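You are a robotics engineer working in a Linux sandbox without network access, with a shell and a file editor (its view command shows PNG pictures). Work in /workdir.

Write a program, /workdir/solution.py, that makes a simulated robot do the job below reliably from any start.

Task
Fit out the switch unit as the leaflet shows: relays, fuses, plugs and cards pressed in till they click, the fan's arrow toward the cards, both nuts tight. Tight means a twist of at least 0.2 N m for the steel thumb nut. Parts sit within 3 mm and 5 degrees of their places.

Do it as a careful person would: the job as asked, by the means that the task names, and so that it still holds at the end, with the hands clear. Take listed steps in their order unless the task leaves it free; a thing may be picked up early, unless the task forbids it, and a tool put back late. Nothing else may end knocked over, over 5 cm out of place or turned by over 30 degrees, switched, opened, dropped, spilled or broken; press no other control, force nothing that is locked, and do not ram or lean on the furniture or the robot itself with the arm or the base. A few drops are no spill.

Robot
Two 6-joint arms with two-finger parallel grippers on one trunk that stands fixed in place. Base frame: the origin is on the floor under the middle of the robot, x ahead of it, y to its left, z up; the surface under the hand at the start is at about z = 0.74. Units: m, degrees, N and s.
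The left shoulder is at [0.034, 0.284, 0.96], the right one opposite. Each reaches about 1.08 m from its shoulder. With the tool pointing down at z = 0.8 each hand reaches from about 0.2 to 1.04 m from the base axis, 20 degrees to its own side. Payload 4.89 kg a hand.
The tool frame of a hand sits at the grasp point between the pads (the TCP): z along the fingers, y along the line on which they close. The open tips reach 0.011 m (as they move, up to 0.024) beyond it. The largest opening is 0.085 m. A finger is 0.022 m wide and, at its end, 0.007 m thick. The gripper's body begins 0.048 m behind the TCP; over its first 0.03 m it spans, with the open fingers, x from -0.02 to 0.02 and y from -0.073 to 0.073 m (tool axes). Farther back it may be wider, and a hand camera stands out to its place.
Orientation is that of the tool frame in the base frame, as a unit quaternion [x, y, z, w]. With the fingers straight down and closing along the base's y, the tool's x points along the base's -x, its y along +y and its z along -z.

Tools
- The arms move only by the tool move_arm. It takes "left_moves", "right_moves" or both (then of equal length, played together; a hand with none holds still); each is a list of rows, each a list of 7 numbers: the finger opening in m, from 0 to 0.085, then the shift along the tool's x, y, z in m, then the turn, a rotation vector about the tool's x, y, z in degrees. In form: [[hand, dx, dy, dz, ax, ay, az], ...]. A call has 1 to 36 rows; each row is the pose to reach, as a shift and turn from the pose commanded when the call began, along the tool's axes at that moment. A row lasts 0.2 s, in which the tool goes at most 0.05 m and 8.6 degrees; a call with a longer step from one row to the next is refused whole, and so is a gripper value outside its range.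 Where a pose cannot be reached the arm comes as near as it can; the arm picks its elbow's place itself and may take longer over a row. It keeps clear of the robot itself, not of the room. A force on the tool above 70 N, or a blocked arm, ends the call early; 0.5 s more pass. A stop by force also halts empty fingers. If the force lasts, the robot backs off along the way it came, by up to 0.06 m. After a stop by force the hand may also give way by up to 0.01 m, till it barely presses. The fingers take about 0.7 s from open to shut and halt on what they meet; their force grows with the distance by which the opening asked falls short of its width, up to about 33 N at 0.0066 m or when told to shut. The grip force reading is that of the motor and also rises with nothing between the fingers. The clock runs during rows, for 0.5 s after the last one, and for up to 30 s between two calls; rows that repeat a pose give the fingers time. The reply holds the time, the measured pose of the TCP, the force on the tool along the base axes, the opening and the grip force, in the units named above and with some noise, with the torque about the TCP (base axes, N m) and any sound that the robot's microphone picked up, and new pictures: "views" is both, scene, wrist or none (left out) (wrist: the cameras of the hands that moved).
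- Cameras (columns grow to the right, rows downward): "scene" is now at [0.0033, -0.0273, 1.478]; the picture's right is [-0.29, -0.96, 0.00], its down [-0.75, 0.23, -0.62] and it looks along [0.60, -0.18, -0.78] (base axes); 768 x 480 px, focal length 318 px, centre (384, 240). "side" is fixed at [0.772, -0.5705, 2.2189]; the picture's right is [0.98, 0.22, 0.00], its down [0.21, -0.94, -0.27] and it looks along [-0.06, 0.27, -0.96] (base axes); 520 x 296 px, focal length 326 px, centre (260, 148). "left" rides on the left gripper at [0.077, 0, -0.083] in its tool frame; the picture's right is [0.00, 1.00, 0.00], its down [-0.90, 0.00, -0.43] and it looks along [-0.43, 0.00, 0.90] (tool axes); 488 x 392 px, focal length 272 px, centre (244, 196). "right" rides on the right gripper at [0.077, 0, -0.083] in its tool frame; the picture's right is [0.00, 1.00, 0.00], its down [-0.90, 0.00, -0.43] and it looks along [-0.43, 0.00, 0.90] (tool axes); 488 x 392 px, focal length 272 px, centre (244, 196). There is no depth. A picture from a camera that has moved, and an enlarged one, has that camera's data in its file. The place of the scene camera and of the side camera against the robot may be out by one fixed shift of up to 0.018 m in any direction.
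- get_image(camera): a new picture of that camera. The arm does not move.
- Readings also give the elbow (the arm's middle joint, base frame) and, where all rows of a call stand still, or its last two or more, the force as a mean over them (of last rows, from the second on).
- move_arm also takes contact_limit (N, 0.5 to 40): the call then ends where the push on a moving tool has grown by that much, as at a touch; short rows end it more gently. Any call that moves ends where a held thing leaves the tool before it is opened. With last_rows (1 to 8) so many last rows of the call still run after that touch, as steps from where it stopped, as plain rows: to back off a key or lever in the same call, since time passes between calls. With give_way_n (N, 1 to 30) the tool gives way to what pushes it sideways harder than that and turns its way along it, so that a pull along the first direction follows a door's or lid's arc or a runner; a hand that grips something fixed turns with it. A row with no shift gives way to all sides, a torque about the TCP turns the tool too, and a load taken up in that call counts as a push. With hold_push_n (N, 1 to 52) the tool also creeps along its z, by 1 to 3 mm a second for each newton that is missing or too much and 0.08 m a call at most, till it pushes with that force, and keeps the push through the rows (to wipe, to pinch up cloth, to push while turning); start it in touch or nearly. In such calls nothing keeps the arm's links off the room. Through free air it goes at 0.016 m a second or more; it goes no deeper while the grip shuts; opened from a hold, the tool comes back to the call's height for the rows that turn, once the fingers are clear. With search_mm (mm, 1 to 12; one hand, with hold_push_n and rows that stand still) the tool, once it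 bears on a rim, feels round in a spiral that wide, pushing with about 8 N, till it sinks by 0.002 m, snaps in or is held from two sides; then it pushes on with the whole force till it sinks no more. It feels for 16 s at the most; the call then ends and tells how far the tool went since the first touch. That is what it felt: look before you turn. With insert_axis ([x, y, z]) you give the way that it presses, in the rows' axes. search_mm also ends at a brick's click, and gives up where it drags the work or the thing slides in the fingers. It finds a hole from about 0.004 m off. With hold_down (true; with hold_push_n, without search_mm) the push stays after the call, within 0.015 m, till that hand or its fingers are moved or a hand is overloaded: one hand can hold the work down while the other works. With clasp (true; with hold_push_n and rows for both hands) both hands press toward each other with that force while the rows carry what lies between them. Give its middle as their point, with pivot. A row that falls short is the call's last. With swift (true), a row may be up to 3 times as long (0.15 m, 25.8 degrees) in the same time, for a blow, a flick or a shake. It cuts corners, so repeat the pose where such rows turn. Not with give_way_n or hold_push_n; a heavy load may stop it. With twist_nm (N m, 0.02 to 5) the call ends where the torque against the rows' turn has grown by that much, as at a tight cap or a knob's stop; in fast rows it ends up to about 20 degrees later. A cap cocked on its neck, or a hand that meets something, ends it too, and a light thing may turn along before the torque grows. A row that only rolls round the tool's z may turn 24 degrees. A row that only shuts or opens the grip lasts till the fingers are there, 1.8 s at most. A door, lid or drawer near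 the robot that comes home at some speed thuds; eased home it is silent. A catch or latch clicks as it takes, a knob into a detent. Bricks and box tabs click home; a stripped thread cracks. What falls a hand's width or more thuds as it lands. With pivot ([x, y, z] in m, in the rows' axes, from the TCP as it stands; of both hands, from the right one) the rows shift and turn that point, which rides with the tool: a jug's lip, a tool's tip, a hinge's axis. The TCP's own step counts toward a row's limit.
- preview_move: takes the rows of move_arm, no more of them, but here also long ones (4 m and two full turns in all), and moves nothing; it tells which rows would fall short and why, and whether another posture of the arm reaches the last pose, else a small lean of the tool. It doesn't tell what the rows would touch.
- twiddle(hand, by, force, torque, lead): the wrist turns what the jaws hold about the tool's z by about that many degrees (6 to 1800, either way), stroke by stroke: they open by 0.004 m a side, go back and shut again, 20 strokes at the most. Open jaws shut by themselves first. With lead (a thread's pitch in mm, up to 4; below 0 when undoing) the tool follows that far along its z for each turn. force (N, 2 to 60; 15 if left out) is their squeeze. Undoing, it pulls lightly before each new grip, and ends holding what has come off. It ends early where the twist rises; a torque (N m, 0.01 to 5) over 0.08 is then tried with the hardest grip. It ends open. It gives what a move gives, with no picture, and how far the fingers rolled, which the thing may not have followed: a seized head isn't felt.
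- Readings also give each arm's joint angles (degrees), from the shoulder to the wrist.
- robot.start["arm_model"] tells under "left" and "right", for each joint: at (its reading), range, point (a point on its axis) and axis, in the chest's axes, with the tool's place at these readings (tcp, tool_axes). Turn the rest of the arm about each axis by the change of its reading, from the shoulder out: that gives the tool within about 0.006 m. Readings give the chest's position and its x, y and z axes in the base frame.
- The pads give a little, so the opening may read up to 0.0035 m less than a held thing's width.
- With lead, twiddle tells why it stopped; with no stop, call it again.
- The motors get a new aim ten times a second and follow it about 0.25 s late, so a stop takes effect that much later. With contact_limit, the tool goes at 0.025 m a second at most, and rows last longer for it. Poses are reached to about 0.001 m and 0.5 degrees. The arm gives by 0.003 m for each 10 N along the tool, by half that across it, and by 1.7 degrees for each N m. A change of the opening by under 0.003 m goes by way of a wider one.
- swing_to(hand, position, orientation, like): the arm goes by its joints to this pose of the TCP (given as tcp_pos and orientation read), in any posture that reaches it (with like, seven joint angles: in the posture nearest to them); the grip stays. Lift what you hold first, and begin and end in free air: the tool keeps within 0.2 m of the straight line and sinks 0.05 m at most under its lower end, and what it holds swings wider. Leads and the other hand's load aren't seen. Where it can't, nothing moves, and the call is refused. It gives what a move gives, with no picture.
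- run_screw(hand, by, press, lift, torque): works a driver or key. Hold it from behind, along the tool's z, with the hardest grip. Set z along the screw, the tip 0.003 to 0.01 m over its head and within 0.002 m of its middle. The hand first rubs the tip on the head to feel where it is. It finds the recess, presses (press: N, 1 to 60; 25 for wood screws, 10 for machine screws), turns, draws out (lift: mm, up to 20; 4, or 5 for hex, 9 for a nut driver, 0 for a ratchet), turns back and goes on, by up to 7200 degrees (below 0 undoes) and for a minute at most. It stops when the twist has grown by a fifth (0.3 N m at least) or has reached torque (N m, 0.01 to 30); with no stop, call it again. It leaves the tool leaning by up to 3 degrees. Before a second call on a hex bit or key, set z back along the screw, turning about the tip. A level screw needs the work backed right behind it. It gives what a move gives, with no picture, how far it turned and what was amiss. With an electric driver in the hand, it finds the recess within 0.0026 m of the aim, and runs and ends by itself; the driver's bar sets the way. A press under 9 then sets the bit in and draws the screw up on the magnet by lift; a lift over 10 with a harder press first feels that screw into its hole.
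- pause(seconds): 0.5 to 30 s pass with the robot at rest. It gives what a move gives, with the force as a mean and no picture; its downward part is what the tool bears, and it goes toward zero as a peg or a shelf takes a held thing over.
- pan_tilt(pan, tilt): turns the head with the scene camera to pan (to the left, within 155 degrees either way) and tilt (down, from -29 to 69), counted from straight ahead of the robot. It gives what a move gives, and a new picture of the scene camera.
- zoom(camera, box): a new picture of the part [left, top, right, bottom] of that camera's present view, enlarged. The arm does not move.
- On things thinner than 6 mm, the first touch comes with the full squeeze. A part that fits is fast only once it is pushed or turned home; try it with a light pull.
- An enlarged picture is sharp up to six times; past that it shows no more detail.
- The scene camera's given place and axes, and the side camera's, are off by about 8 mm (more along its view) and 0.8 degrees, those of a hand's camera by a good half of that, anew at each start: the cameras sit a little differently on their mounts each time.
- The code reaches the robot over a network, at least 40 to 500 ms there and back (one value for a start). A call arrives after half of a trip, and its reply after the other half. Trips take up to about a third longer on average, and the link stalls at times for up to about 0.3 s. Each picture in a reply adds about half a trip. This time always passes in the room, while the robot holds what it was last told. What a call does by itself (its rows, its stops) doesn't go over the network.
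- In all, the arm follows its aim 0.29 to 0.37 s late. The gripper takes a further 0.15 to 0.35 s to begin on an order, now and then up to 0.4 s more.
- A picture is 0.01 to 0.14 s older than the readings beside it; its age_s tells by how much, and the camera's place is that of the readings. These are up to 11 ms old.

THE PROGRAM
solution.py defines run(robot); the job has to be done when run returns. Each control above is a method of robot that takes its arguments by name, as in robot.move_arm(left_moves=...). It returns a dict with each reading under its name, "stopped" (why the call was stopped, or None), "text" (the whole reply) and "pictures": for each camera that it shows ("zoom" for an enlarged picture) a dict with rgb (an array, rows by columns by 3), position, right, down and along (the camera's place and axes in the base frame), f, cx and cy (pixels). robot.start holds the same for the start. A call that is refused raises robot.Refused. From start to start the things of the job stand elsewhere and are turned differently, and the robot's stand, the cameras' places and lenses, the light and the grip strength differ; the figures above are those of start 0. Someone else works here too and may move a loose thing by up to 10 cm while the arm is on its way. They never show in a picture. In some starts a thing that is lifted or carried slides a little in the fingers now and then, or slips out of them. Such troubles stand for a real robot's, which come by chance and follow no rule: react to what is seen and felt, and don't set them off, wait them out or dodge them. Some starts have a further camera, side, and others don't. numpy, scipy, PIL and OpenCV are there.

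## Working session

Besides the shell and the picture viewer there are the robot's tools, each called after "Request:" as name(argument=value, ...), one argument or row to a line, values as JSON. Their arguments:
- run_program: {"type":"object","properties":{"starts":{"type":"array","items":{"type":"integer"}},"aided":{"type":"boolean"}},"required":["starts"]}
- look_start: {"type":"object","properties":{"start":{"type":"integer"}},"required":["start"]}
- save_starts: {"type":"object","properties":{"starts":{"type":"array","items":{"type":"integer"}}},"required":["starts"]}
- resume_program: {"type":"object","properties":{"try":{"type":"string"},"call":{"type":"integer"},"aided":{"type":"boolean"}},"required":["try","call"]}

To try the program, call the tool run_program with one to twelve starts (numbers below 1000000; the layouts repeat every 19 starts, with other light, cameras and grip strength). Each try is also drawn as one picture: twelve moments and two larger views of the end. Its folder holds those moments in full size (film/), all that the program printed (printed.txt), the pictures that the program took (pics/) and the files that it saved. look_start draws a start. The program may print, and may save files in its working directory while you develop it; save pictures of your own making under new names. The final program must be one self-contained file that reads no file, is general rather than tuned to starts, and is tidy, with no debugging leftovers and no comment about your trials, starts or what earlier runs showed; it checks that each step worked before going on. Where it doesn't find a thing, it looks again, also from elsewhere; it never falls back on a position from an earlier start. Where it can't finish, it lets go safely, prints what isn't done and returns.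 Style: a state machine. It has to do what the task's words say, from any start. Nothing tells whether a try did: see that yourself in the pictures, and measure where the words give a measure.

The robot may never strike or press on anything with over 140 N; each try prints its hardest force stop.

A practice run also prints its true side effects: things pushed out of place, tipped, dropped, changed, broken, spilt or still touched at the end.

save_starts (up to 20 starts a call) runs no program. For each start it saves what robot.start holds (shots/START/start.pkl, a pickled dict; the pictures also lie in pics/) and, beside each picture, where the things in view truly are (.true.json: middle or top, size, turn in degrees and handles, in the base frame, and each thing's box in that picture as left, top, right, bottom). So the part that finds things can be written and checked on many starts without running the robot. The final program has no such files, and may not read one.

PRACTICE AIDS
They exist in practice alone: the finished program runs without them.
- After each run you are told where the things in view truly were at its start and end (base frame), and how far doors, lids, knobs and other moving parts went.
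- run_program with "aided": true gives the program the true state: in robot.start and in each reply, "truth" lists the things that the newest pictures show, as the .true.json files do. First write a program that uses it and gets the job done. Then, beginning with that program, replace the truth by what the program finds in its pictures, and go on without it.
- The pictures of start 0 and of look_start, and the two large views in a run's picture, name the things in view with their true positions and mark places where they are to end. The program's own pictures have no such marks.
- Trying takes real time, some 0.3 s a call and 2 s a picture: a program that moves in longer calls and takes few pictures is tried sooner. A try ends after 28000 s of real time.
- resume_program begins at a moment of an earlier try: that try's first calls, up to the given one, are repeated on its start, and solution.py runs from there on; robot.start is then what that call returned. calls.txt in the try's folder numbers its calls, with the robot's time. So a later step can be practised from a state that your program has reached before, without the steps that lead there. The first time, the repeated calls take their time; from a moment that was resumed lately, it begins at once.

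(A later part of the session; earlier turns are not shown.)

Request:
run_program(
  starts=[58,62,68,69,70,71,74,75,65,67],
  aided=true,
)

```text
start 58: the program ran to its end; ended at 1692 s after 867 calls; force stops 0; side effects: none; picture: runs/018_start58/film.png
truly, at the start (base frame, m): black fan cassette middle [0.465, 0.067, 0.77], turned -35.0 degrees; grey air filter middle [0.75, -0.194, 0.774], turned -93.0 degrees; blue retaining bar middle [0.637, -0.077, 0.745], turned -93.0 degrees; orange relay middle [0.436, 0.484, 0.763], turned -141.0 degrees; blue relay middle [0.879, 0.556, 0.763], turned 27.0 degrees; orange relay middle [0.535, 0.57, 0.763], turned -81.0 degrees; blue relay middle [0.559, 0.203, 0.763], turned 47.0 degrees; orange blade fuse middle [0.54, 0.649, 0.744], turned 74.0 degrees; yellow blade fuse middle [0.572, 0.344, 0.744], turned 63.0 degrees; blue blade fuse middle [0.705, 0.689, 0.744], turned 4.0 degrees; long link plug middle [0.788, 0.457, 0.758], turned 131.0 degrees; short link plug middle [0.873, 0.509, 0.758], turned 153.0 degrees; medium link plug middle [0.577, 0.464, 0.758], turned 101.0 degrees; red plug-in card middle [0.754, -0.121, 0.789], turned -93.0 degrees; white plug-in card middle [0.752, -0.158, 0.789], turned -93.0 degrees; yellow plug-in card middle [0.758, -0.047, 0.789], turned -93.0 degrees
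truly, at the end (base frame, m): black fan cassette middle [0.748, 0.154, 0.802], turned -90.0 degrees; grey air filter middle [0.748, 0.104, 0.802], turned -90.0 degrees; blue retaining bar middle [0.776, 0.323, 0.851], turned -90.0 degrees; orange relay middle [0.647, 0.404, 0.799], turned -90.0 degrees; blue relay middle [0.647, 0.366, 0.799], turned -90.0 degrees; orange relay middle [0.647, 0.328, 0.799], turned -90.0 degrees; blue relay middle [0.647, 0.29, 0.799], turned -90.0 degrees; orange blade fuse middle [0.647, 0.253, 0.79], turned 90.0 degrees; red blade fuse middle [0.647, 0.228, 0.79], turned -90.0 degrees; yellow blade fuse middle [0.647, 0.203, 0.79], turned 90.0 degrees; blue blade fuse middle [0.647, 0.178, 0.79], turned -90.0 degrees; long link plug middle [0.647, 0.146, 0.792], turned 90.0 degrees; short link plug middle [0.647, 0.117, 0.792], turned -90.0 degrees; medium link plug middle [0.647, 0.088, 0.793], turned -90.0 degrees; red plug-in card middle [0.748, 0.373, 0.818], turned -90.0 degrees; white plug-in card middle [0.748, 0.339, 0.818], turned -90.0 degrees
fuse F3: the yellow fuse doesn't sit in its place
fuse F3: the yellow fuse won't go in
fuse F4: the blue fuse has slipped out
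plug X2: the short plug can't be made out in the hand
plug X2: the short plug can't be made out in the hand
plug X2: the short plug can't be made out in the hand
right nut: the nut has slipped out
the unit is fitted out

start 62: the program ran to its end; ended at 1665 s after 735 calls; force stops 0; side effects: none; picture: runs/018_start62/film.png
truly, at the start (base frame, m): black fan cassette middle [0.533, -0.298, 0.77], turned -18.0 degrees; grey air filter middle [0.716, -0.336, 0.774], turned -84.0 degrees; blue retaining bar middle [0.593, -0.29, 0.745], turned -81.0 degrees; orange relay middle [0.535, 0.354, 0.763], turned 39.0 degrees; blue relay middle [0.478, 0.152, 0.763], turned -109.0 degrees; orange relay middle [0.503, 0.508, 0.763], turned -156.0 degrees; blue relay middle [0.488, 0.209, 0.763], turned -55.0 degrees; orange blade fuse middle [0.504, 0.064, 0.744], turned -131.0 degrees; red blade fuse middle [0.6, 0.265, 0.744], turned -20.0 degrees; yellow blade fuse middle [0.465, 0.358, 0.744], turned -45.0 degrees; blue blade fuse middle [0.725, 0.252, 0.744], turned 51.0 degrees; long link plug middle [0.833, 0.497, 0.758], turned -97.0 degrees; short link plug middle [0.487, 0.271, 0.758], turned -174.0 degrees; medium link plug middle [0.859, 0.427, 0.758], turned -10.0 degrees; red plug-in card middle [0.709, -0.263, 0.789], turned -84.0 degrees; white plug-in card middle [0.712, -0.3, 0.789], turned -84.0 degrees
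truly, at the end (base frame, m): black fan cassette middle [0.698, -0.045, 0.802], turned -90.0 degrees; grey air filter middle [0.698, -0.096, 0.802], turned 90.0 degrees; blue retaining bar middle [0.726, 0.121, 0.851], turned 90.0 degrees; orange relay middle [0.597, 0.204, 0.799], turned -90.0 degrees; blue relay middle [0.597, 0.167, 0.799], turned -90.0 degrees; orange relay middle [0.597, 0.128, 0.799], turned -90.0 degrees; blue relay middle [0.597, 0.09, 0.798], turned -90.0 degrees; orange blade fuse middle [0.597, 0.053, 0.79], turned 90.0 degrees; red blade fuse middle [0.597, 0.028, 0.79], turned 90.0 degrees; yellow blade fuse middle [0.597, 0.003, 0.79], turned 90.0 degrees; blue blade fuse middle [0.597, -0.022, 0.79], turned -90.0 degrees; long link plug middle [0.597, -0.054, 0.792], turned 90.0 degrees; short link plug middle [0.597, -0.083, 0.792], turned 90.0 degrees; medium link plug middle [0.597, -0.112, 0.793], turned -90.0 degrees; red plug-in card middle [0.698, 0.173, 0.818], turned -90.0 degrees; white plug-in card middle [0.698, 0.139, 0.819], turned -90.0 degrees
the unit is fitted out

start 68: the program ran to its end; ended at 1946 s after 959 calls; force stops 0; side effects: none; picture: runs/018_start68/film.png
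truly, at the start (base frame, m): black fan cassette middle [0.473, -0.107, 0.77], turned 58.0 degrees; grey air filter middle [0.711, -0.369, 0.774], turned -97.0 degrees; blue retaining bar middle [0.438, -0.427, 0.745], turned -11.0 degrees; orange relay middle [0.849, 0.239, 0.763], turned -143.0 degrees; blue relay middle [0.468, 0.264, 0.763], turned -163.0 degrees; orange relay middle [0.581, 0.448, 0.763], turned -116.0 degrees; blue relay middle [0.446, 0.207, 0.763], turned -56.0 degrees; orange blade fuse middle [0.478, 0.016, 0.744], turned 40.0 degrees; red blade fuse middle [0.669, 0.203, 0.747], turned -149.0 degrees; yellow blade fuse middle [0.843, 0.337, 0.744], turned -112.0 degrees; blue blade fuse middle [0.582, 0.202, 0.744], turned -18.0 degrees; long link plug middle [0.878, 0.155, 0.758], turned 52.0 degrees; short link plug middle [0.418, 0.07, 0.758], turned 10.0 degrees; medium link plug middle [0.451, 0.359, 0.758], turned -166.0 degrees; red plug-in card middle [0.72, -0.296, 0.789], turned -97.0 degrees; white plug-in card middle [0.716, -0.333, 0.789], turned -97.0 degrees
truly, at the end (base frame, m): black fan cassette middle [0.698, -0.096, 0.802], turned -90.0 degrees; grey air filter middle [0.698, -0.146, 0.802], turned 90.0 degrees; blue retaining bar middle [0.726, 0.072, 0.851], turned 90.0 degrees; orange relay middle [0.597, 0.078, 0.798], turned -90.0 degrees; blue relay middle [0.597, 0.04, 0.799], turned -90.0 degrees; orange relay middle [0.597, 0.154, 0.799], turned -90.0 degrees; blue relay middle [0.597, 0.116, 0.799], turned -90.0 degrees; orange blade fuse middle [0.597, 0.003, 0.79], turned 90.0 degrees; red blade fuse middle [0.597, -0.022, 0.79], turned 90.0 degrees; yellow blade fuse middle [0.597, -0.047, 0.79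], turned 90.0 degrees; blue blade fuse middle [0.597, -0.072, 0.79], turned 90.0 degrees; long link plug middle [0.597, -0.104, 0.793], turned 91.0 degrees; short link plug middle [0.597, -0.133, 0.792], turned -91.0 degrees; medium link plug middle [0.597, -0.162, 0.793], turned 90.0 degrees; red plug-in card middle [0.698, 0.123, 0.818], turned -90.0 degrees; white plug-in card middle [0.698, 0.089, 0.818], turned -90.0 degrees
plug X3: the medium plug has slipped out
right nut: the nut is nowhere to be seen
the unit is fitted out

start 69: the program ran to its end; ended at 768 s after 472 calls; force stops 0; side effects: none; picture: runs/018_start69/film.png
truly, at the start (base frame, m): black fan cassette middle [0.652, -0.215, 0.77], turned -15.0 degrees; grey air filter middle [0.724, -0.438, 0.774], turned -86.0 degrees; blue retaining bar middle [0.557, -0.486, 0.745], turned 68.0 degrees; orange relay middle [0.455, 0.38, 0.763], turned 39.0 degrees; blue relay middle [0.466, 0.155, 0.763], turned -158.0 degrees; orange relay middle [0.871, 0.204, 0.763], turned 161.0 degrees; blue relay middle [0.823, 0.19, 0.763], turned 123.0 degrees; orange blade fuse middle [0.5, 0.091, 0.744], turned 171.0 degrees; red blade fuse middle [0.527, 0.301, 0.744], turned -166.0 degrees; yellow blade fuse middle [0.702, 0.205, 0.747], turned -81.0 degrees; blue blade fuse middle [0.61, 0.357, 0.744], turned 106.0 degrees; long link plug middle [0.597, 0.014, 0.758], turned -167.0 degrees; short link plug middle [0.554, 0.098, 0.758], turned 168.0 degrees; medium link plug middle [0.946, 0.345, 0.758], turned -159.0 degrees; red plug-in card middle [0.719, -0.365, 0.789], turned -86.0 degrees; white plug-in card middle [0.721, -0.401, 0.789], turned -86.0 degrees
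truly, at the end (base frame, m): black fan cassette middle [0.652, -0.215, 0.77], turned -15.0 degrees; grey air filter middle [0.724, -0.438, 0.774], turned -86.0 degrees; blue retaining bar middle [0.557, -0.486, 0.745], turned 68.0 degrees; orange relay middle [0.647, 0.078, 0.798], turned -90.0 degrees; blue relay middle [0.647, 0.116, 0.799], turned -90.0 degrees; orange relay middle [0.647, 0.154, 0.799], turned -90.0 degrees; blue relay middle [0.647, 0.04, 0.799], turned -90.0 degrees; orange blade fuse middle [0.647, 0.003, 0.79], turned 90.0 degrees; red blade fuse middle [0.647, -0.022, 0.79], turned 90.0 degrees; yellow blade fuse middle [0.702, 0.205, 0.747], turned -81.0 degrees; blue blade fuse middle [0.61, 0.357, 0.744], turned 106.0 degrees; long link plug middle [0.597, 0.014, 0.758], turned -167.0 degrees; short link plug middle [0.554, 0.098, 0.758], turned 168.0 degrees; medium link plug middle [0.946, 0.345, 0.758], turned -159.0 degrees; red plug-in card middle [0.719, -0.365, 0.789], turned -86.0 degrees; white plug-in card middle [0.721, -0.401, 0.789], turned -86.0 degrees
fuse F2: the red fuse doesn't sit in its place
fuse F2: no grip reaches the red fuse
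fuse F2: no grip reaches the red fuse
fuse F2: no grip reaches the red fuse
fuse F2: no grip reaches the red fuse
fuse F2: no grip reaches the red fuse
fuse F2: no grip reaches the red fuse
fuse F2: no grip reaches the red fuse
fuse F2: no grip reaches the red fuse
fuse F2: no grip reaches the red fuse
fuse F2: no grip reaches the red fuse
not done: fuse F2, fuse F3, fuse F4, plug X1, plug X2, plug X3, card in slot 1, card in slot 2, card in slot 3, card in slot 4, filter, fan, bar, left nut, right nut

start 70: the program ran to its end; ended at 1975 s after 824 calls; force stops 0; side effects: none; picture: runs/018_start70/film.png
truly, at the start (base frame, m): black fan cassette middle [0.864, -0.381, 0.77], turned -152.0 degrees; grey air filter middle [0.69, -0.417, 0.774], turned -110.0 degrees; blue retaining bar middle [0.417, -0.249, 0.745], turned 104.0 degrees; orange relay middle [0.867, 0.168, 0.763], turned 40.0 degrees; blue relay middle [0.876, 0.231, 0.763], turned 12.0 degrees; orange relay middle [0.524, 0.29, 0.763], turned -125.0 degrees; blue relay middle [0.899, 0.412, 0.763], turned -6.0 degrees; orange blade fuse middle [0.956, 0.175, 0.744], turned -145.0 degrees; red blade fuse middle [0.601, 0.399, 0.744], turned -83.0 degrees; yellow blade fuse middle [0.823, -0.05, 0.744], turned 179.0 degrees; blue blade fuse middle [0.519, 0.093, 0.744], turned -30.0 degrees; long link plug middle [0.507, 0.403, 0.758], turned 125.0 degrees; short link plug middle [0.591, 0.141, 0.758], turned 37.0 degrees; medium link plug middle [0.682, 0.224, 0.747], turned 135.0 degrees; red plug-in card middle [0.715, -0.348, 0.789], turned -110.0 degrees; white plug-in card middle [0.703, -0.383, 0.789], turned -110.0 degrees
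truly, at the end (base frame, m): black fan cassette middle [0.748, -0.096, 0.802], turned -90.0 degrees; grey air filter middle [0.748, -0.146, 0.802], turned 90.0 degrees; blue retaining bar middle [0.776, 0.071, 0.851], turned 90.0 degrees; orange relay middle [0.647, 0.078, 0.799], turned -90.0 degrees; blue relay middle [0.647, 0.116, 0.799], turned -90.0 degrees; orange relay middle [0.647, 0.154, 0.799], turned -90.0 degrees; blue relay middle [0.647, 0.04, 0.799], turned -90.0 degrees; orange blade fuse middle [0.647, 0.003, 0.79], turned 90.0 degrees; red blade fuse middle [0.647, -0.022, 0.791], turned -90.0 degrees; yellow blade fuse middle [0.647, -0.047, 0.79], turned -90.0 degrees; blue blade fuse middle [0.647, -0.072, 0.79], turned 90.0 degrees; long link plug middle [0.647, -0.104, 0.792], turned 90.0 degrees; short link plug middle [0.647, -0.133, 0.792], turned 90.0 degrees; medium link plug middle [0.647, -0.162, 0.792], turned -91.0 degrees; red plug-in card middle [0.748, 0.123, 0.818], turned -90.0 degrees; white plug-in card middle [0.748, 0.089, 0.818], turned -90.0 degrees
plug X3: the fingers have missed the medium plug
plug X3: the medium plug has slipped out
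left nut: the nut has slipped out
the unit is fitted out

start 71: the program ran to its end; ended at 1666 s after 761 calls; force stops 0; side effects: none; picture: runs/018_start71/film.png
truly, at the start (base frame, m): black fan cassette middle [0.63, -0.442, 0.77], turned -171.0 degrees; grey air filter middle [0.765, -0.434, 0.774], turned -87.0 degrees; blue retaining bar middle [0.684, -0.395, 0.745], turned -90.0 degrees; orange relay middle [0.571, 0.155, 0.763], turned 59.0 degrees; blue relay middle [0.839, 0.159, 0.763], turned 53.0 degrees; orange relay middle [0.908, 0.324, 0.763], turned -86.0 degrees; blue relay middle [0.533, 0.332, 0.763], turned 159.0 degrees; orange blade fuse middle [0.877, 0.41, 0.744], turned 130.0 degrees; red blade fuse middle [0.716, 0.415, 0.744], turned -135.0 degrees; yellow blade fuse middle [0.762, 0.154, 0.744], turned 172.0 degrees; blue blade fuse middle [0.528, 0.21, 0.744], turned 98.0 degrees; long link plug middle [0.549, 0.383, 0.758], turned 81.0 degrees; short link plug middle [0.867, 0.273, 0.758], turned 169.0 degrees; medium link plug middle [0.454, 0.148, 0.758], turned 51.0 degrees; red plug-in card middle [0.761, -0.361, 0.789], turned -87.0 degrees; white plug-in card middle [0.763, -0.398, 0.789], turned -87.0 degrees
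truly, at the end (base frame, m): black fan cassette middle [0.748, -0.146, 0.802], turned -90.0 degrees; grey air filter middle [0.748, -0.195, 0.802], turned 90.0 degrees; blue retaining bar middle [0.776, 0.021, 0.851], turned 90.0 degrees; orange relay middle [0.647, 0.104, 0.799], turned -90.0 degrees; blue relay middle [0.647, 0.067, 0.799], turned -90.0 degrees; orange relay middle [0.647, 0.028, 0.799], turned -90.0 degrees; blue relay middle [0.647, -0.01, 0.799], turned -90.0 degrees; orange blade fuse middle [0.647, -0.047, 0.79], turned 90.0 degrees; red blade fuse middle [0.647, -0.072, 0.79], turned 90.0 degrees; yellow blade fuse middle [0.647, -0.097, 0.79], turned 90.0 degrees; blue blade fuse middle [0.647, -0.122, 0.79], turned 90.0 degrees; long link plug middle [0.647, -0.154, 0.792], turned -90.0 degrees; short link plug middle [0.647, -0.184, 0.793], turned 90.0 degrees; medium link plug middle [0.647, -0.212, 0.792], turned 90.0 degrees; red plug-in card middle [0.748, 0.074, 0.818], turned -90.0 degrees; white plug-in card middle [0.748, 0.039, 0.818], turned -90.0 degrees
the unit is fitted out

start 74: the program ran to its end; ended at 1681 s after 779 calls; force stops 0; side effects: none; picture: runs/018_start74/film.png
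truly, at the start (base frame, m): black fan cassette middle [0.647, -0.196, 0.77], turned -113.0 degrees; grey air filter middle [0.808, -0.421, 0.774], turned -93.0 degrees; blue retaining bar middle [0.657, -0.422, 0.745], turned -91.0 degrees; orange relay middle [0.827, 0.196, 0.763], turned 71.0 degrees; blue relay middle [0.613, 0.302, 0.763], turned 141.0 degrees; orange relay middle [0.994, 0.392, 0.763], turned 104.0 degrees; blue relay middle [0.985, 0.208, 0.763], turned 89.0 degrees; red blade fuse middle [0.737, 0.452, 0.744], turned 77.0 degrees; yellow blade fuse middle [0.574, 0.116, 0.744], turned -95.0 degrees; blue blade fuse middle [0.617, 0.199, 0.744], turned -172.0 degrees; long link plug middle [0.504, 0.401, 0.758], turned 123.0 degrees; short link plug middle [0.644, 0.098, 0.758], turned 121.0 degrees; medium link plug middle [0.63, 0.147, 0.758], turned 180.0 degrees; red plug-in card middle [0.812, -0.347, 0.789], turned -93.0 degrees; white plug-in card middle [0.81, -0.384, 0.789], turned -93.0 degrees; yellow plug-in card middle [0.817, -0.273, 0.789], turned -93.0 degrees
truly, at the end (base frame, m): black fan cassette middle [0.798, -0.096, 0.802], turned -90.0 degrees; grey air filter middle [0.798, -0.146, 0.802], turned 91.0 degrees; blue retaining bar middle [0.826, 0.073, 0.851], turned 90.0 degrees; orange relay middle [0.697, 0.154, 0.799], turned -90.0 degrees; blue relay middle [0.697, 0.04, 0.799], turned -90.0 degrees; orange relay middle [0.697, 0.078, 0.799], turned -90.0 degrees; blue relay middle [0.697, 0.116, 0.799], turned -90.0 degrees; orange blade fuse middle [0.697, 0.003, 0.79], turned -90.0 degrees; red blade fuse middle [0.697, -0.022, 0.79], turned 90.0 degrees; yellow blade fuse middle [0.697, -0.047,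 0.79], turned 90.0 degrees; blue blade fuse middle [0.697, -0.072, 0.79], turned 90.0 degrees; long link plug middle [0.697, -0.104, 0.792], turned 90.0 degrees; short link plug middle [0.697, -0.133, 0.792], turned 90.0 degrees; medium link plug middle [0.697, -0.162, 0.792], turned -90.0 degrees; red plug-in card middle [0.798, 0.123, 0.818], turned -89.0 degrees; white plug-in card middle [0.798, 0.089, 0.818], turned -90.0 degrees
fuse F1: the fingers have missed the orange fuse
fuse F1: the orange fuse is not where it was
the unit is fitted out

start 75: the program ran to its end; ended at 1477 s after 728 calls; force stops 0; side effects: none; picture: runs/018_start75/film.png
truly, at the start (base frame, m): black fan cassette middle [0.466, -0.16, 0.77], turned 128.0 degrees; grey air filter middle [0.664, -0.6, 0.774], turned -94.0 degrees; blue retaining bar middle [0.419, -0.371, 0.745], turned -89.0 degrees; orange relay middle [0.786, 0.012, 0.763], turned -64.0 degrees; blue relay middle [0.451, 0.003, 0.763], turned -154.0 degrees; orange relay middle [0.819, 0.194, 0.763], turned -175.0 degrees; blue relay middle [0.821, 0.281, 0.763], turned 44.0 degrees; orange blade fuse middle [0.518, -0.053, 0.744], turned 99.0 degrees; red blade fuse middle [0.466, 0.08, 0.744], turned 165.0 degrees; yellow blade fuse middle [0.734, 0.051, 0.744], turned -1.0 degrees; blue blade fuse middle [0.434, -0.065, 0.744], turned -25.0 degrees; long link plug middle [0.791, 0.063, 0.758], turned -130.0 degrees; short link plug middle [0.618, 0.049, 0.758], turned -28.0 degrees; medium link plug middle [0.706, 0.065, 0.749], turned 172.0 degrees; red plug-in card middle [0.668, -0.527, 0.789], turned -94.0 degrees; white plug-in card middle [0.666, -0.564, 0.789],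 turned -94.0 degrees
truly, at the end (base frame, m): black fan cassette middle [0.698, -0.246, 0.802], turned -90.0 degrees; grey air filter middle [0.698, -0.296, 0.802], turned -90.0 degrees; blue retaining bar middle [0.727, -0.078, 0.851], turned 90.0 degrees; orange relay middle [0.597, 0.004, 0.799], turned -90.0 degrees; blue relay middle [0.597, -0.034, 0.798], turned -90.0 degrees; orange relay middle [0.597, -0.072, 0.798], turned -90.0 degrees; blue relay middle [0.597, -0.11, 0.799], turned -90.0 degrees; orange blade fuse middle [0.597, -0.147, 0.79], turned 90.0 degrees; red blade fuse middle [0.597, -0.172, 0.79], turned 90.0 degrees; yellow blade fuse middle [0.597, -0.197, 0.79], turned 90.0 degrees; blue blade fuse middle [0.597, -0.222, 0.79], turned 90.0 degrees; long link plug middle [0.597, -0.254, 0.792], turned -90.0 degrees; short link plug middle [0.597, -0.283, 0.792], turned -90.0 degrees; medium link plug middle [0.597, -0.312, 0.792], turned -90.0 degrees; red plug-in card middle [0.698, -0.027, 0.818], turned -90.0 degrees; white plug-in card middle [0.698, -0.061, 0.818], turned -90.0 degrees
the unit is fitted out

start 65: the program ran to its end; ended at 1506 s after 717 calls; force stops 0; side effects: none; picture: runs/018_start65/film.png
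truly, at the start (base frame, m): black fan cassette middle [0.517, -0.059, 0.77], turned 178.0 degrees; grey air filter middle [0.776, -0.45, 0.774], turned -69.0 degrees; blue retaining bar middle [0.801, -0.515, 0.745], turned -177.0 degrees; orange relay middle [0.664, 0.144, 0.754], turned -92.0 degrees; blue relay middle [0.822, 0.141, 0.763], turned -97.0 degrees; orange relay middle [0.467, 0.068, 0.763], turned 154.0 degrees; blue relay middle [0.948, 0.127, 0.763], turned -113.0 degrees; orange blade fuse middle [0.601, 0.144, 0.744], turned 176.0 degrees; red blade fuse middle [0.46, 0.012, 0.744], turned 35.0 degrees; yellow blade fuse middle [0.511, 0.411, 0.744], turned -45.0 degrees; blue blade fuse middle [0.596, 0.333, 0.744], turned 176.0 degrees; long link plug middle [0.562, 0.03, 0.758], turned 116.0 degrees; short link plug middle [0.852, 0.392, 0.758], turned 48.0 degrees; medium link plug middle [0.422, 0.189, 0.758], turned -95.0 degrees; red plug-in card middle [0.75, -0.382, 0.789], turned -69.0 degrees; white plug-in card middle [0.763, -0.416, 0.789], turned -69.0 degrees
truly, at the end (base frame, m): black fan cassette middle [0.748, -0.146, 0.802], turned -90.0 degrees; grey air filter middle [0.748, -0.196, 0.802], turned 90.0 degrees; blue retaining bar middle [0.776, 0.021, 0.851], turned -90.0 degrees; orange relay middle [0.647, 0.104, 0.799], turned -90.0 degrees; blue relay middle [0.647, 0.066, 0.799], turned -90.0 degrees; orange relay middle [0.647, 0.028, 0.798], turned -90.0 degrees; blue relay middle [0.647, -0.01, 0.799], turned -90.0 degrees; orange blade fuse middle [0.647, -0.047, 0.79], turned 90.0 degrees; red blade fuse middle [0.647, -0.072, 0.79], turned 90.0 degrees; yellow blade fuse middle [0.647, -0.097, 0.79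], turned 90.0 degrees; blue blade fuse middle [0.647, -0.122, 0.79], turned 90.0 degrees; long link plug middle [0.647, -0.154, 0.792], turned 90.0 degrees; short link plug middle [0.647, -0.183, 0.792], turned -90.0 degrees; medium link plug middle [0.647, -0.211, 0.793], turned -90.0 degrees; red plug-in card middle [0.748, 0.073, 0.818], turned -90.0 degrees; white plug-in card middle [0.748, 0.039, 0.818], turned -90.0 degrees
the unit is fitted out

start 67: the program ran to its end; ended at 1514 s after 730 calls; force stops 0; side effects: none; picture: runs/018_start67/film.png
truly, at the start (base frame, m): black fan cassette middle [0.532, -0.115, 0.77], turned -141.0 degrees; grey air filter middle [0.755, -0.373, 0.774], turned -98.0 degrees; blue retaining bar middle [0.586, -0.427, 0.745], turned 179.0 degrees; orange relay middle [0.677, 0.226, 0.759], turned -89.0 degrees; blue relay middle [0.551, 0.223, 0.763], turned -27.0 degrees; orange relay middle [0.942, 0.346, 0.763], turned -155.0 degrees; blue relay middle [0.865, 0.179, 0.763], turned 113.0 degrees; orange blade fuse middle [0.567, 0.341, 0.744], turned 19.0 degrees; red blade fuse middle [0.85, 0.26, 0.744], turned 131.0 degrees; yellow blade fuse middle [0.815, 0.211, 0.744], turned 23.0 degrees; blue blade fuse middle [0.492, 0.28, 0.744], turned 122.0 degrees; long link plug middle [0.847, 0.377, 0.758], turned 56.0 degrees; short link plug middle [0.546, 0.423, 0.758], turned 37.0 degrees; medium link plug middle [0.555, 0.174, 0.758], turned -104.0 degrees; red plug-in card middle [0.765, -0.301, 0.789], turned -98.0 degrees; white plug-in card middle [0.76, -0.337, 0.789], turned -98.0 degrees
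truly, at the end (base frame, m): black fan cassette middle [0.748, -0.096, 0.802], turned -90.0 degrees; grey air filter middle [0.748, -0.146, 0.802], turned -90.0 degrees; blue retaining bar middle [0.777, 0.072, 0.851], turned -90.0 degrees; orange relay middle [0.647, 0.154, 0.799], turned -90.0 degrees; blue relay middle [0.647, 0.116, 0.799], turned -90.0 degrees; orange relay middle [0.647, 0.078, 0.799], turned -90.0 degrees; blue relay middle [0.647, 0.039, 0.799], turned -90.0 degrees; orange blade fuse middle [0.647, 0.003, 0.79], turned 90.0 degrees; red blade fuse middle [0.647, -0.022, 0.79], turned 90.0 degrees; yellow blade fuse middle [0.647, -0.047, 0.79], turned 90.0 degrees; blue blade fuse middle [0.647, -0.072, 0.79], turned 90.0 degrees; long link plug middle [0.647, -0.104, 0.792], turned -90.0 degrees; short link plug middle [0.647, -0.133, 0.792], turned -91.0 degrees; medium link plug middle [0.647, -0.162, 0.792], turned 90.0 degrees; red plug-in card middle [0.748, 0.123, 0.818], turned -90.0 degrees; white plug-in card middle [0.748, 0.089, 0.818], turned -90.0 degrees
fuse F1: the fingers have missed the orange fuse
plug X3: the medium plug has slipped out
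left nut: the nut has slipped out
the unit is fitted out
```

```bash
cd /workdir && ls && ls runs 2>/dev/null | tail -15; wc -l src/*.py; cat build.sh
```

```text
__pycache__
build.sh
dev
pics
runs
shots
solution.py
src
start0
tmp
017_start49
017_start5
017_start50
017_start57
017_start9
018_start58
018_start62
018_start65
018_start67
018_start68
018_start69
018_start70
018_start71
018_start74
018_start75
   246 src/a_geometry.py
   145 src/b_models.py
   268 src/c_vision.py
   219 src/d_arm.py
    71 src/e_world.py
   101 src/f_pilot.py
    86 src/g_calibration.py
   389 src/h_finder.py
   119 src/i_scout.py
   231 src/j_planner.py
   215 src/k_hands.py
   203 src/l_job.py
  2293 total
#!/bin/bash
# dev: with logging; final: log lines stripped
cd /workdir
if [ "$1" = final ]; then cat src/[a-z]_*.py | grep -v '^\s*log(' > solution.py; else cat src/[a-z]_*.py dev/log.py > solution.py; fi
python3 -m pyflakes solution.py 2>/dev/null; python3 -m py_compile solution.py && wc -l solution.py
```

```bash
cd /workdir && cat src/l_job.py src/k_hands.py
```

```text
# ---------------------------------------------------------------- the job

MOST_SETBACKS = 10
# Ever wider searches for a missing part: the camera's distance, and the radius round where it was last seen.
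SEARCHES = ((0.22, 0.15), (0.26, 0.35), (0.28, np.inf), (0.22, np.inf))


class Job:
    """The state machine. Each state is a method that returns the next state, or None at the end."""

    def __init__(self, robot):
        self.rig = Rig(robot)
        self.world = self.pilot = self.scout = self.planner = None
        self.place = self.piece = self.plan = self.hold = self.views = None
        self.setbacks, self.searches, self.rounds = collections.Counter(), 0, 0
        self.fast = self.checked = False

    def run(self):
        state = self.calibrate
        while state is not None:
            log("state", self, state)
            try:
                state = state()
            except Setback as setback:
                print(f"{self.step}: {setback}")
                log("setback", setback)
                self.setbacks[self.step] += 1
                state = self.recover if self.setbacks[self.step] <= MOST_SETBACKS else self.finish

    @property
    def step(self):
        return self.place.name if self.place else "setting up"

    def undone(self):
        done = [piece.place.name for piece in self.world.parts if piece.place] if self.world else []
        return [place for place in LEAFLET_STEPS if place.name not in done]

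    # -- looking

    def calibrate(self):
        unit, head_view = spot_unit(self.rig)
        self.world = World(unit)
        locate_leaflet(self.world, head_view)
        self.pilot = Pilot(self.rig, self.world)
        self.scout, self.planner = Scout(self.pilot), Planner(self.pilot)
        self.views = calibrate(self.pilot)
        return self.survey

    def survey(self):
        self.scout.take_in(self.views + list(self.scout.sweep(0.28, self.views)))
        self.views = None
        log("surveyed", self)
        return self.select

    def select(self):
        """Take up the leaflet's next step, with the nearest piece of the right kind."""
        if not self.undone():
            return self.finish if self.checked else self.review
        if self.place is not self.undone()[0]:
            self.place, self.searches, self.planner.failures = self.undone()[0], 0, []
        pieces = [piece for piece in self.world.parts if piece.kind is self.place.kind and piece.place is None]
        seat = apply(self.world.unit @ self.place.seat, np.zeros(3))
        self.piece = min(pieces, key=lambda piece: length(piece.heart - seat) - piece.merit if piece.loose else 9)
        return self.inspect if self.piece.loose else self.search

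    def search(self):
        near = self.piece.last_seen
        if near is None:
            self.searches = max(self.searches, 2)
        if self.searches >= len(SEARCHES):
            self.searches = 0
            self.world.decoys.clear()
            self.setbacks[self.step] += MOST_SETBACKS // 3
            raise Setback(f"the {self.piece.kind.name} is nowhere to be seen")
        distance, radius = SEARCHES[self.searches]
        self.searches += 1
        self.scout.refresh(distance, near, radius)
        if self.piece.missing and self.piece.kind in (*CARDS, FILTER) and self.world.rack.loose:
            self.scout.check_rack(self.piece)
        return self.select

    def inspect(self):
        self.views = self.scout.inspect(self.piece)
        return self.choose_grip if self.views else self.select

    # -- handling

    def choose_grip(self):
        for_place = self.piece.kind is self.place.kind
        self.plan = self.planner.plan_among(self.piece, self.place) if for_place else self.planner.plan(self.piece)
        log("plan", self)
        if self.plan.arm is None:
            raise Setback(f"no grip reaches the {self.piece.kind.name}")
        if self.plan.piece is not self.piece:
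            self.piece = self.plan.piece
            return self.inspect
        return self.grip

    def grip(self):
        self.hold = Hold(self.pilot, self.plan)
        self.planner.failures.append((self.plan.arm, self.plan.tool))
        self.hold.take(self.views)
        self.planner.failures.pop()
        self.searches = 0
        self.hold.measure()
        return self.insert if self.plan.rest is None else self.set_down

    def set_down(self):
        onward = self.place if self.piece.kind is self.place.kind else None
        self.hold.set_down(self.planner.free_spot(self.hold.plan, self.hold.held, onward))
        return self.select

    def insert(self):
        hold, place = self.hold, self.place
        seat, opening = self.planner.fitting(hold.plan, place, hold.held)
        if seat is None:
            raise Setback(f"the {place.kind.name} sits badly in the hand")
        for hold.trust in (1.0, 0.35, 0.35):
            if hold.start_nut(place, seat) if place.kind is NUT else hold.insert(place, seat):
                break
            hold.check(back_out(hold.arm, place.depth + 0.015 + seat[2, 3] - hold.pose[2, 3]))
        else:
            raise Setback(f"the {place.kind.name} won't go in")
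        hold.release(opening)
        self.piece.pose, self.piece.place = seat, place
        self.fast, self.rounds = hold.latched or not (place.clicks or place.kind is NUT), 0
        back_out(hold.arm, 0.03 if place.kind is NUT else HOVER)
        return self.tighten if place.kind is NUT else self.verify

    def tighten(self):
        self.fast = tighten(self.pilot, self.hold.arm, self.piece.pose)
        back_out(self.hold.arm, HOVER)
        return self.verify

    def press(self):
        clicks = self.rig.clicks
        press(self.pilot, *self.planner.pressing(self.piece), 34 if self.piece.place.clicks else 12)
        self.fast = self.fast or self.rig.clicks > clicks
        return self.verify

    # -- checking

    def verify(self):
        """See that the piece sits in its place and is fast; press or tighten it if it isn't quite."""
        piece = self.piece
        proud, tipped = self.scout.standing(piece)
        leeway = 1.6 if self.rounds >= 2 else 1
        if self.fast and proud < leeway * HOME and tipped < leeway * STRAIGHT:
            return self.select
        if np.isfinite(proud) and self.rounds < 3:
            self.rounds += 1
            return self.tighten if piece.kind is NUT else self.press
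        piece.place = None
        raise Setback(f"the {piece.kind.name} doesn't sit in its place")

    def review(self):
        """Look at every fitted part once more, and closely at any that seems to have left its place."""
        self.checked = True
        views = list(self.scout.sweep(0.22, near=self.world.unit[:3, 3], radius=0.19))
        for piece in self.world.parts:
            if not shown(self.world, piece, views) and np.isinf(self.scout.standing(piece)[0]):
                print(f"{piece.place.name}: the {piece.kind.name} has left its place")
                piece.lose(piece.heart)
        return self.select

    # -- troubles and the end

    def recover(self):
        """Get the hand clear and empty, then carry on from what there is to see."""
        arm = self.pilot.active if self.pilot else None
        if arm is None or self.place is None:
            return self.calibrate if self.views is None or arm is None else self.survey
        holding = self.piece.held and self.hold.firm
        if self.piece.held and not holding:
            self.piece.lose(arm.pose[:3, 3] * (1, 1, 0) + Z * self.world.level)
        elif not holding and arm.opening == 0 and arm.width > 2 * MM:
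            arm.set_fingers(arm.width + 0.008)
        back_out(arm, HOVER)
        if holding:
            return self.set_down
        if self.piece.loose:
            self.scout.refresh(0.22, self.piece.heart, 0.13)
        return self.select

    def finish(self):
        """Let go of what is held, take the hands clear and tell what is left to do."""
        for step in (self.let_go, lambda: self.pilot and self.pilot.park()):
            try:
                step()
            except Setback as setback:
                print(f"finishing: {setback}")
        left = [place.name for place in self.undone()]
        print("not done: " + ", ".join(left) if left else "the unit is fitted out")

    def let_go(self):
        if self.piece and self.piece.held and self.hold.firm:
            self.set_down()


def run(robot):
    Job(robot).run()


# ---------------------------------------------------------------- handling a part

NUT_TORQUE = 0.3
NUT_PITCH = 1.0
# Where to try a card at its guides, in mm across it and along it.
PECKS = ((0, 0), (0, -1.2), (0, 1.2), (0, 0), (0, -2.4), (0, 2.4), (2.2, 0), (-2.2, 0))


def back_out(arm, distance):
    """Draw the hand out from among things, as far as it can reach."""
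    way = way_out(arm.pose)
    while distance > 0.02 and arm.reserve(pose(way * distance) @ arm.pose) < -0.008:
        distance -= 0.01
    return arm.move(pose(way * distance) @ arm.pose, step=0.02)


class Hold:
    """A piece on its way in one hand, following a plan. `held` is its pose in the tool frame."""

    def __init__(self, pilot, plan):
        self.pilot, self.world, self.plan = pilot, pilot.world, plan
        self.arm, self.piece, self.kind, self.held = plan.arm, plan.piece, plan.piece.kind, plan.held
        self.trust, self.latched = 1.0, False

    @property
    def pose(self):
        return self.arm.pose @ self.held

    @property
    def firm(self):
        return -0.004 < self.arm.width - self.plan.width < 0.008

    def check(self, reply):
        if not self.firm or "left the tool" in str(reply["stopped"]):
            raise Setback(f"the {self.kind.name} has slipped out")

    def picture(self, T):
        return self.arm.picture(apply(T, self.kind.shape.middle), 2.2 * self.kind.shape.radius + 0.02)

    def take(self, views):
        """Make sure from above that the piece is still where the views showed it, then grip and lift it."""
        arm, piece, shape, tool = self.arm, self.piece, self.kind.shape, self.plan.tool
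        self.pilot.travel(arm, pose(way_out(tool) * HOVER) @ tool, self.plan.opening)
        view = self.picture(piece.pose)
        seen, quality = fit_pose(shape, [view], piece.pose, (3, 3, 0.01, 0.01, 0.01, 4), (0.004, 0.002, 1.2 * MM),
                                 self.world.things(piece))
        moved = length(apply(seen, shape.middle) - apply(piece.pose, shape.middle))
        purity = purity_at(self.kind, piece.pose, [Sight(view, self.world, piece)])
        log("hover", piece, seen, quality, purity)
        if moved > 3 * MM or quality + max(purity, -0.1) < 0.25:
            raise Setback(f"the {self.kind.name} is not where it was")
        better = sharpen(Match(self.kind, piece.pose), [*views, view], self.world, piece).pose
        tool = better @ inverse(piece.pose) @ tool
        arm.settle(pose(way_out(tool) * HOVER) @ tool, MM, 1)
        self.reach_down(tool)
        self.close()
        piece.pose, piece.held = None, True
        self.check(back_out(arm, HOVER))

    def reach_down(self, tool):
        """Bring the open fingers round the piece. Upright ones go right down to a thin piece's foot, not to ride over it."""
        arm, low = self.arm, headroom(tool, self.plan.width) - self.world.level
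        target = shift(z=-low * (low < 4 * MM and lean(tool) < 25 and self.plan.rest is not None)) @ tool
        if (arm.feel(pose(way_out(tool) * 0.012) @ tool, 4)["stopped"]
                or arm.feel(target, 3, 0.003)["stopped"] and arm.pose[2, 3] > tool[2, 3] + 2 * MM):
            raise Setback("the fingers have met something")
        miss = inverse(arm.pose) @ tool
        self.held = shift(miss[0, 3], 0, miss[2, 3]) @ turn(Y, rotation_vector(miss)[1]) @ self.held

    def close(self):
        """Shut the fingers, and tell from their opening which faces they hold."""
        self.arm.set_fingers(0)
        axis = np.abs(self.held[1, :3]).argmax()
        lo, hi = min((box for normal, *box in self.kind.faces if normal == axis),
                     key=lambda box: abs(box[1][axis] - box[0][axis] - self.arm.width))
        self.held = shift(y=-apply(self.held, (lo + hi) / 2)[1]) @ self.held
        self.plan = self.plan._replace(width=hi[axis] - lo[axis])
        log("gripped", self)
        if not self.firm:
            raise Setback(f"the fingers have missed the {self.kind.name}")

    def measure(self):
        """See how the piece lies between the pads."""
        held, quality = held_pose(self.kind, self.picture(self.pose), self.world, self.held, self.plan.width, self.trust)
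        log("measure", self, held, quality)
        if quality < 0.15:
            raise Setback(f"the {self.kind.name} can't be made out in the hand")
        self.held = held

    def carry(self, T):
        try:
            self.pilot.travel(self.arm, T @ inverse(self.held), load=(self.kind.shape, self.held))
        finally:
            self.check(self.arm.rig.reading)

    def line_up(self, T):
        """Bring the piece exactly to a pose in free air."""
        self.carry(shift(z=0.012) @ T)
        self.measure()
        self.check(self.arm.move(T @ inverse(self.held)))
        self.arm.settle(T @ inverse(self.held), 0.4 * MM, 3)

    def lower(self, T, limit, step):
        """Sink the piece straight to the height of a pose, or till it meets the limit (N). Returns the height left."""
        self.check(self.arm.feel(shift(z=T[2, 3] - self.pose[2, 3]) @ self.arm.pose, limit, step))
        return self.pose[2, 3] - T[2, 3]

    def peck(self, mouth):
        """Try a card lightly at its guides till it sinks in; a spiral search would swing it between the pads."""
        endwise = abs(self.held[1, 1]) > 0.7
        for x, y in PECKS:
            self.check(self.arm.move(mouth @ shift(x * MM, y * MM, 2.5 * MM) @ inverse(self.held)))
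            left = np.inf
            for limit in (4, 10, 10, 10) if endwise else (2, 4, 5, 5):
                before, left = left, self.lower(shift(z=-8 * MM) @ mouth, limit, 0.4 * MM)
                log("pecked", self, mouth)
                if left < 2 * MM:
                    return True
                if left > before - 0.5 * MM:
                    break
        return False

    def enter(self, place, seat):
        """Lower the piece into the mouth of its place, with a push or a search if it bears on the rim."""
        inside = 0.8 * place.depth if place.clicks else HOME
        left = self.lower(shift(z=-2 * MM) @ seat, 6, 0.003) - 2 * MM
        log("lowered", self, seat)
        if left > inside and place.clicks:
            left = self.lower(shift(z=-2 * MM) @ seat, 13, 1.2 * MM) - 2 * MM
            log("pushed", self, seat)
        for _ in range(0 if self.kind in CARDS else 2):
            if left > inside:
                self.check(self.arm.search(10, 3))
                log("searched", self, seat)
                left = self.lower(shift(z=-2 * MM) @ seat, 6, 0.003) - 2 * MM
        return left < max(inside, 4 * MM)

    def insert(self, place, seat):
        """Set the piece in its place and press it down. False if it stays out."""
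        clicks = self.arm.rig.clicks
        self.line_up(shift(z=place.depth + 5 * MM) @ seat)
        log("lined up", self, seat)
        if (self.kind in CARDS and not self.peck(shift(z=place.depth) @ seat)) or not self.enter(place, seat):
            return False
        self.lower(shift(z=-0.012) @ seat, 26 if place.clicks else 10, 1.2 * MM)
        log("pressed", self, seat)
        self.check(self.arm.relax())
        log("relaxed", self, seat)
        offset = self.pose[:3, 3] - seat[:3, 3]
        near = length(offset[:2]) < 3 * MM and -3 * MM < offset[2] < 6 * MM
        self.latched = self.arm.rig.clicks > clicks or (place.clicks and near and offset[2] < HOME and self.is_fast())
        return self.latched or near

    def is_fast(self):
        """Does the piece stay down under a light pull?"""
        arm, before = self.arm, self.arm.pose
        stopped = arm.feel(shift(z=4 * MM) @ before, 4, 0.7 * MM)["stopped"]
        log("pulled", self, before @ self.held)
        return bool(stopped) and self.firm and arm.pose[2, 3] < before[2, 3] + 2 * MM

    def start_nut(self, place, seat):
        """Set the nut on its stud and turn it till a light pull shows that the thread has caught."""
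        arm, stud = self.arm, shift(z=place.depth) @ seat
        tool = arm.with_roll(stud[:3, 3], -Z, 160.0)
        tool = pose(stud[:3, 3] - apply(tool, self.held[:3, 3])) @ tool
        self.line_up(shift(z=4 * MM) @ tool @ self.held)
        log("lined up", self, seat)
        self.lower(shift(z=-5 * MM) @ stud, 2, 1.5 * MM)
        log("lowered", self, seat)
        self.check(arm.play([arm.pose] * 5, hold_push_n=3))
        for _ in range(2):
            self.check(arm.spin(160, self.held[:3, 3], 3))
            log("spun", self, seat)
        self.check(arm.relax())
        return self.is_fast()

    def set_down(self, spot):
        self.carry(shift(z=0.025) @ spot)
        self.lower(shift(z=-0.012) @ spot, 2.5, 0.003)
        self.release(self.plan.width + 0.014)
        back_out(self.arm, HOVER)

    def release(self, opening):
        self.piece.pose, self.piece.held = self.pose, False
        self.arm.set_fingers(opening)


def tighten(pilot, arm, seat):
    """Run down a nut that is on its thread, with the fingertips just over the bar. True once it takes the torque."""
    tool = arm.with_roll(seat[:3, 3] + Z * (5 * MM + tip_reach(0.026)), -Z, 0.0)
    pilot.travel(arm, shift(z=0.03) @ tool, 0.04)
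    for _ in range(8):
        tool = arm.with_roll(tool[:3, 3], -Z, arm.roll(arm.pose))
        if arm.feel(tool, 4)["stopped"]:
            return False
        arm.settle(tool)
        reply = arm.rig.call("twiddle", hand=arm.name, by=900, force=15, torque=NUT_TORQUE, lead=NUT_PITCH)
        arm.opening = arm.width
        log("twiddled", arm, reply)
        if reply["stopped"]:
            return "torque asked for" in reply["stopped"]
    return False


def press(pilot, arm, tool, force):
    """Press on a part with shut fingertips, which touch it at this pose of the tool."""
    pilot.travel(arm, shift(z=0.02) @ tool, 0.0)
    arm.settle(shift(z=0.02) @ tool)
    arm.feel(shift(z=-0.003) @ tool, 3, 0.003)
    log("touched", arm, tool)
    arm.feel(shift(z=-0.02) @ arm.pose, force, 1.2 * MM)
    log("tip pressed", arm, tool)
    back_out(arm, 0.04)
```

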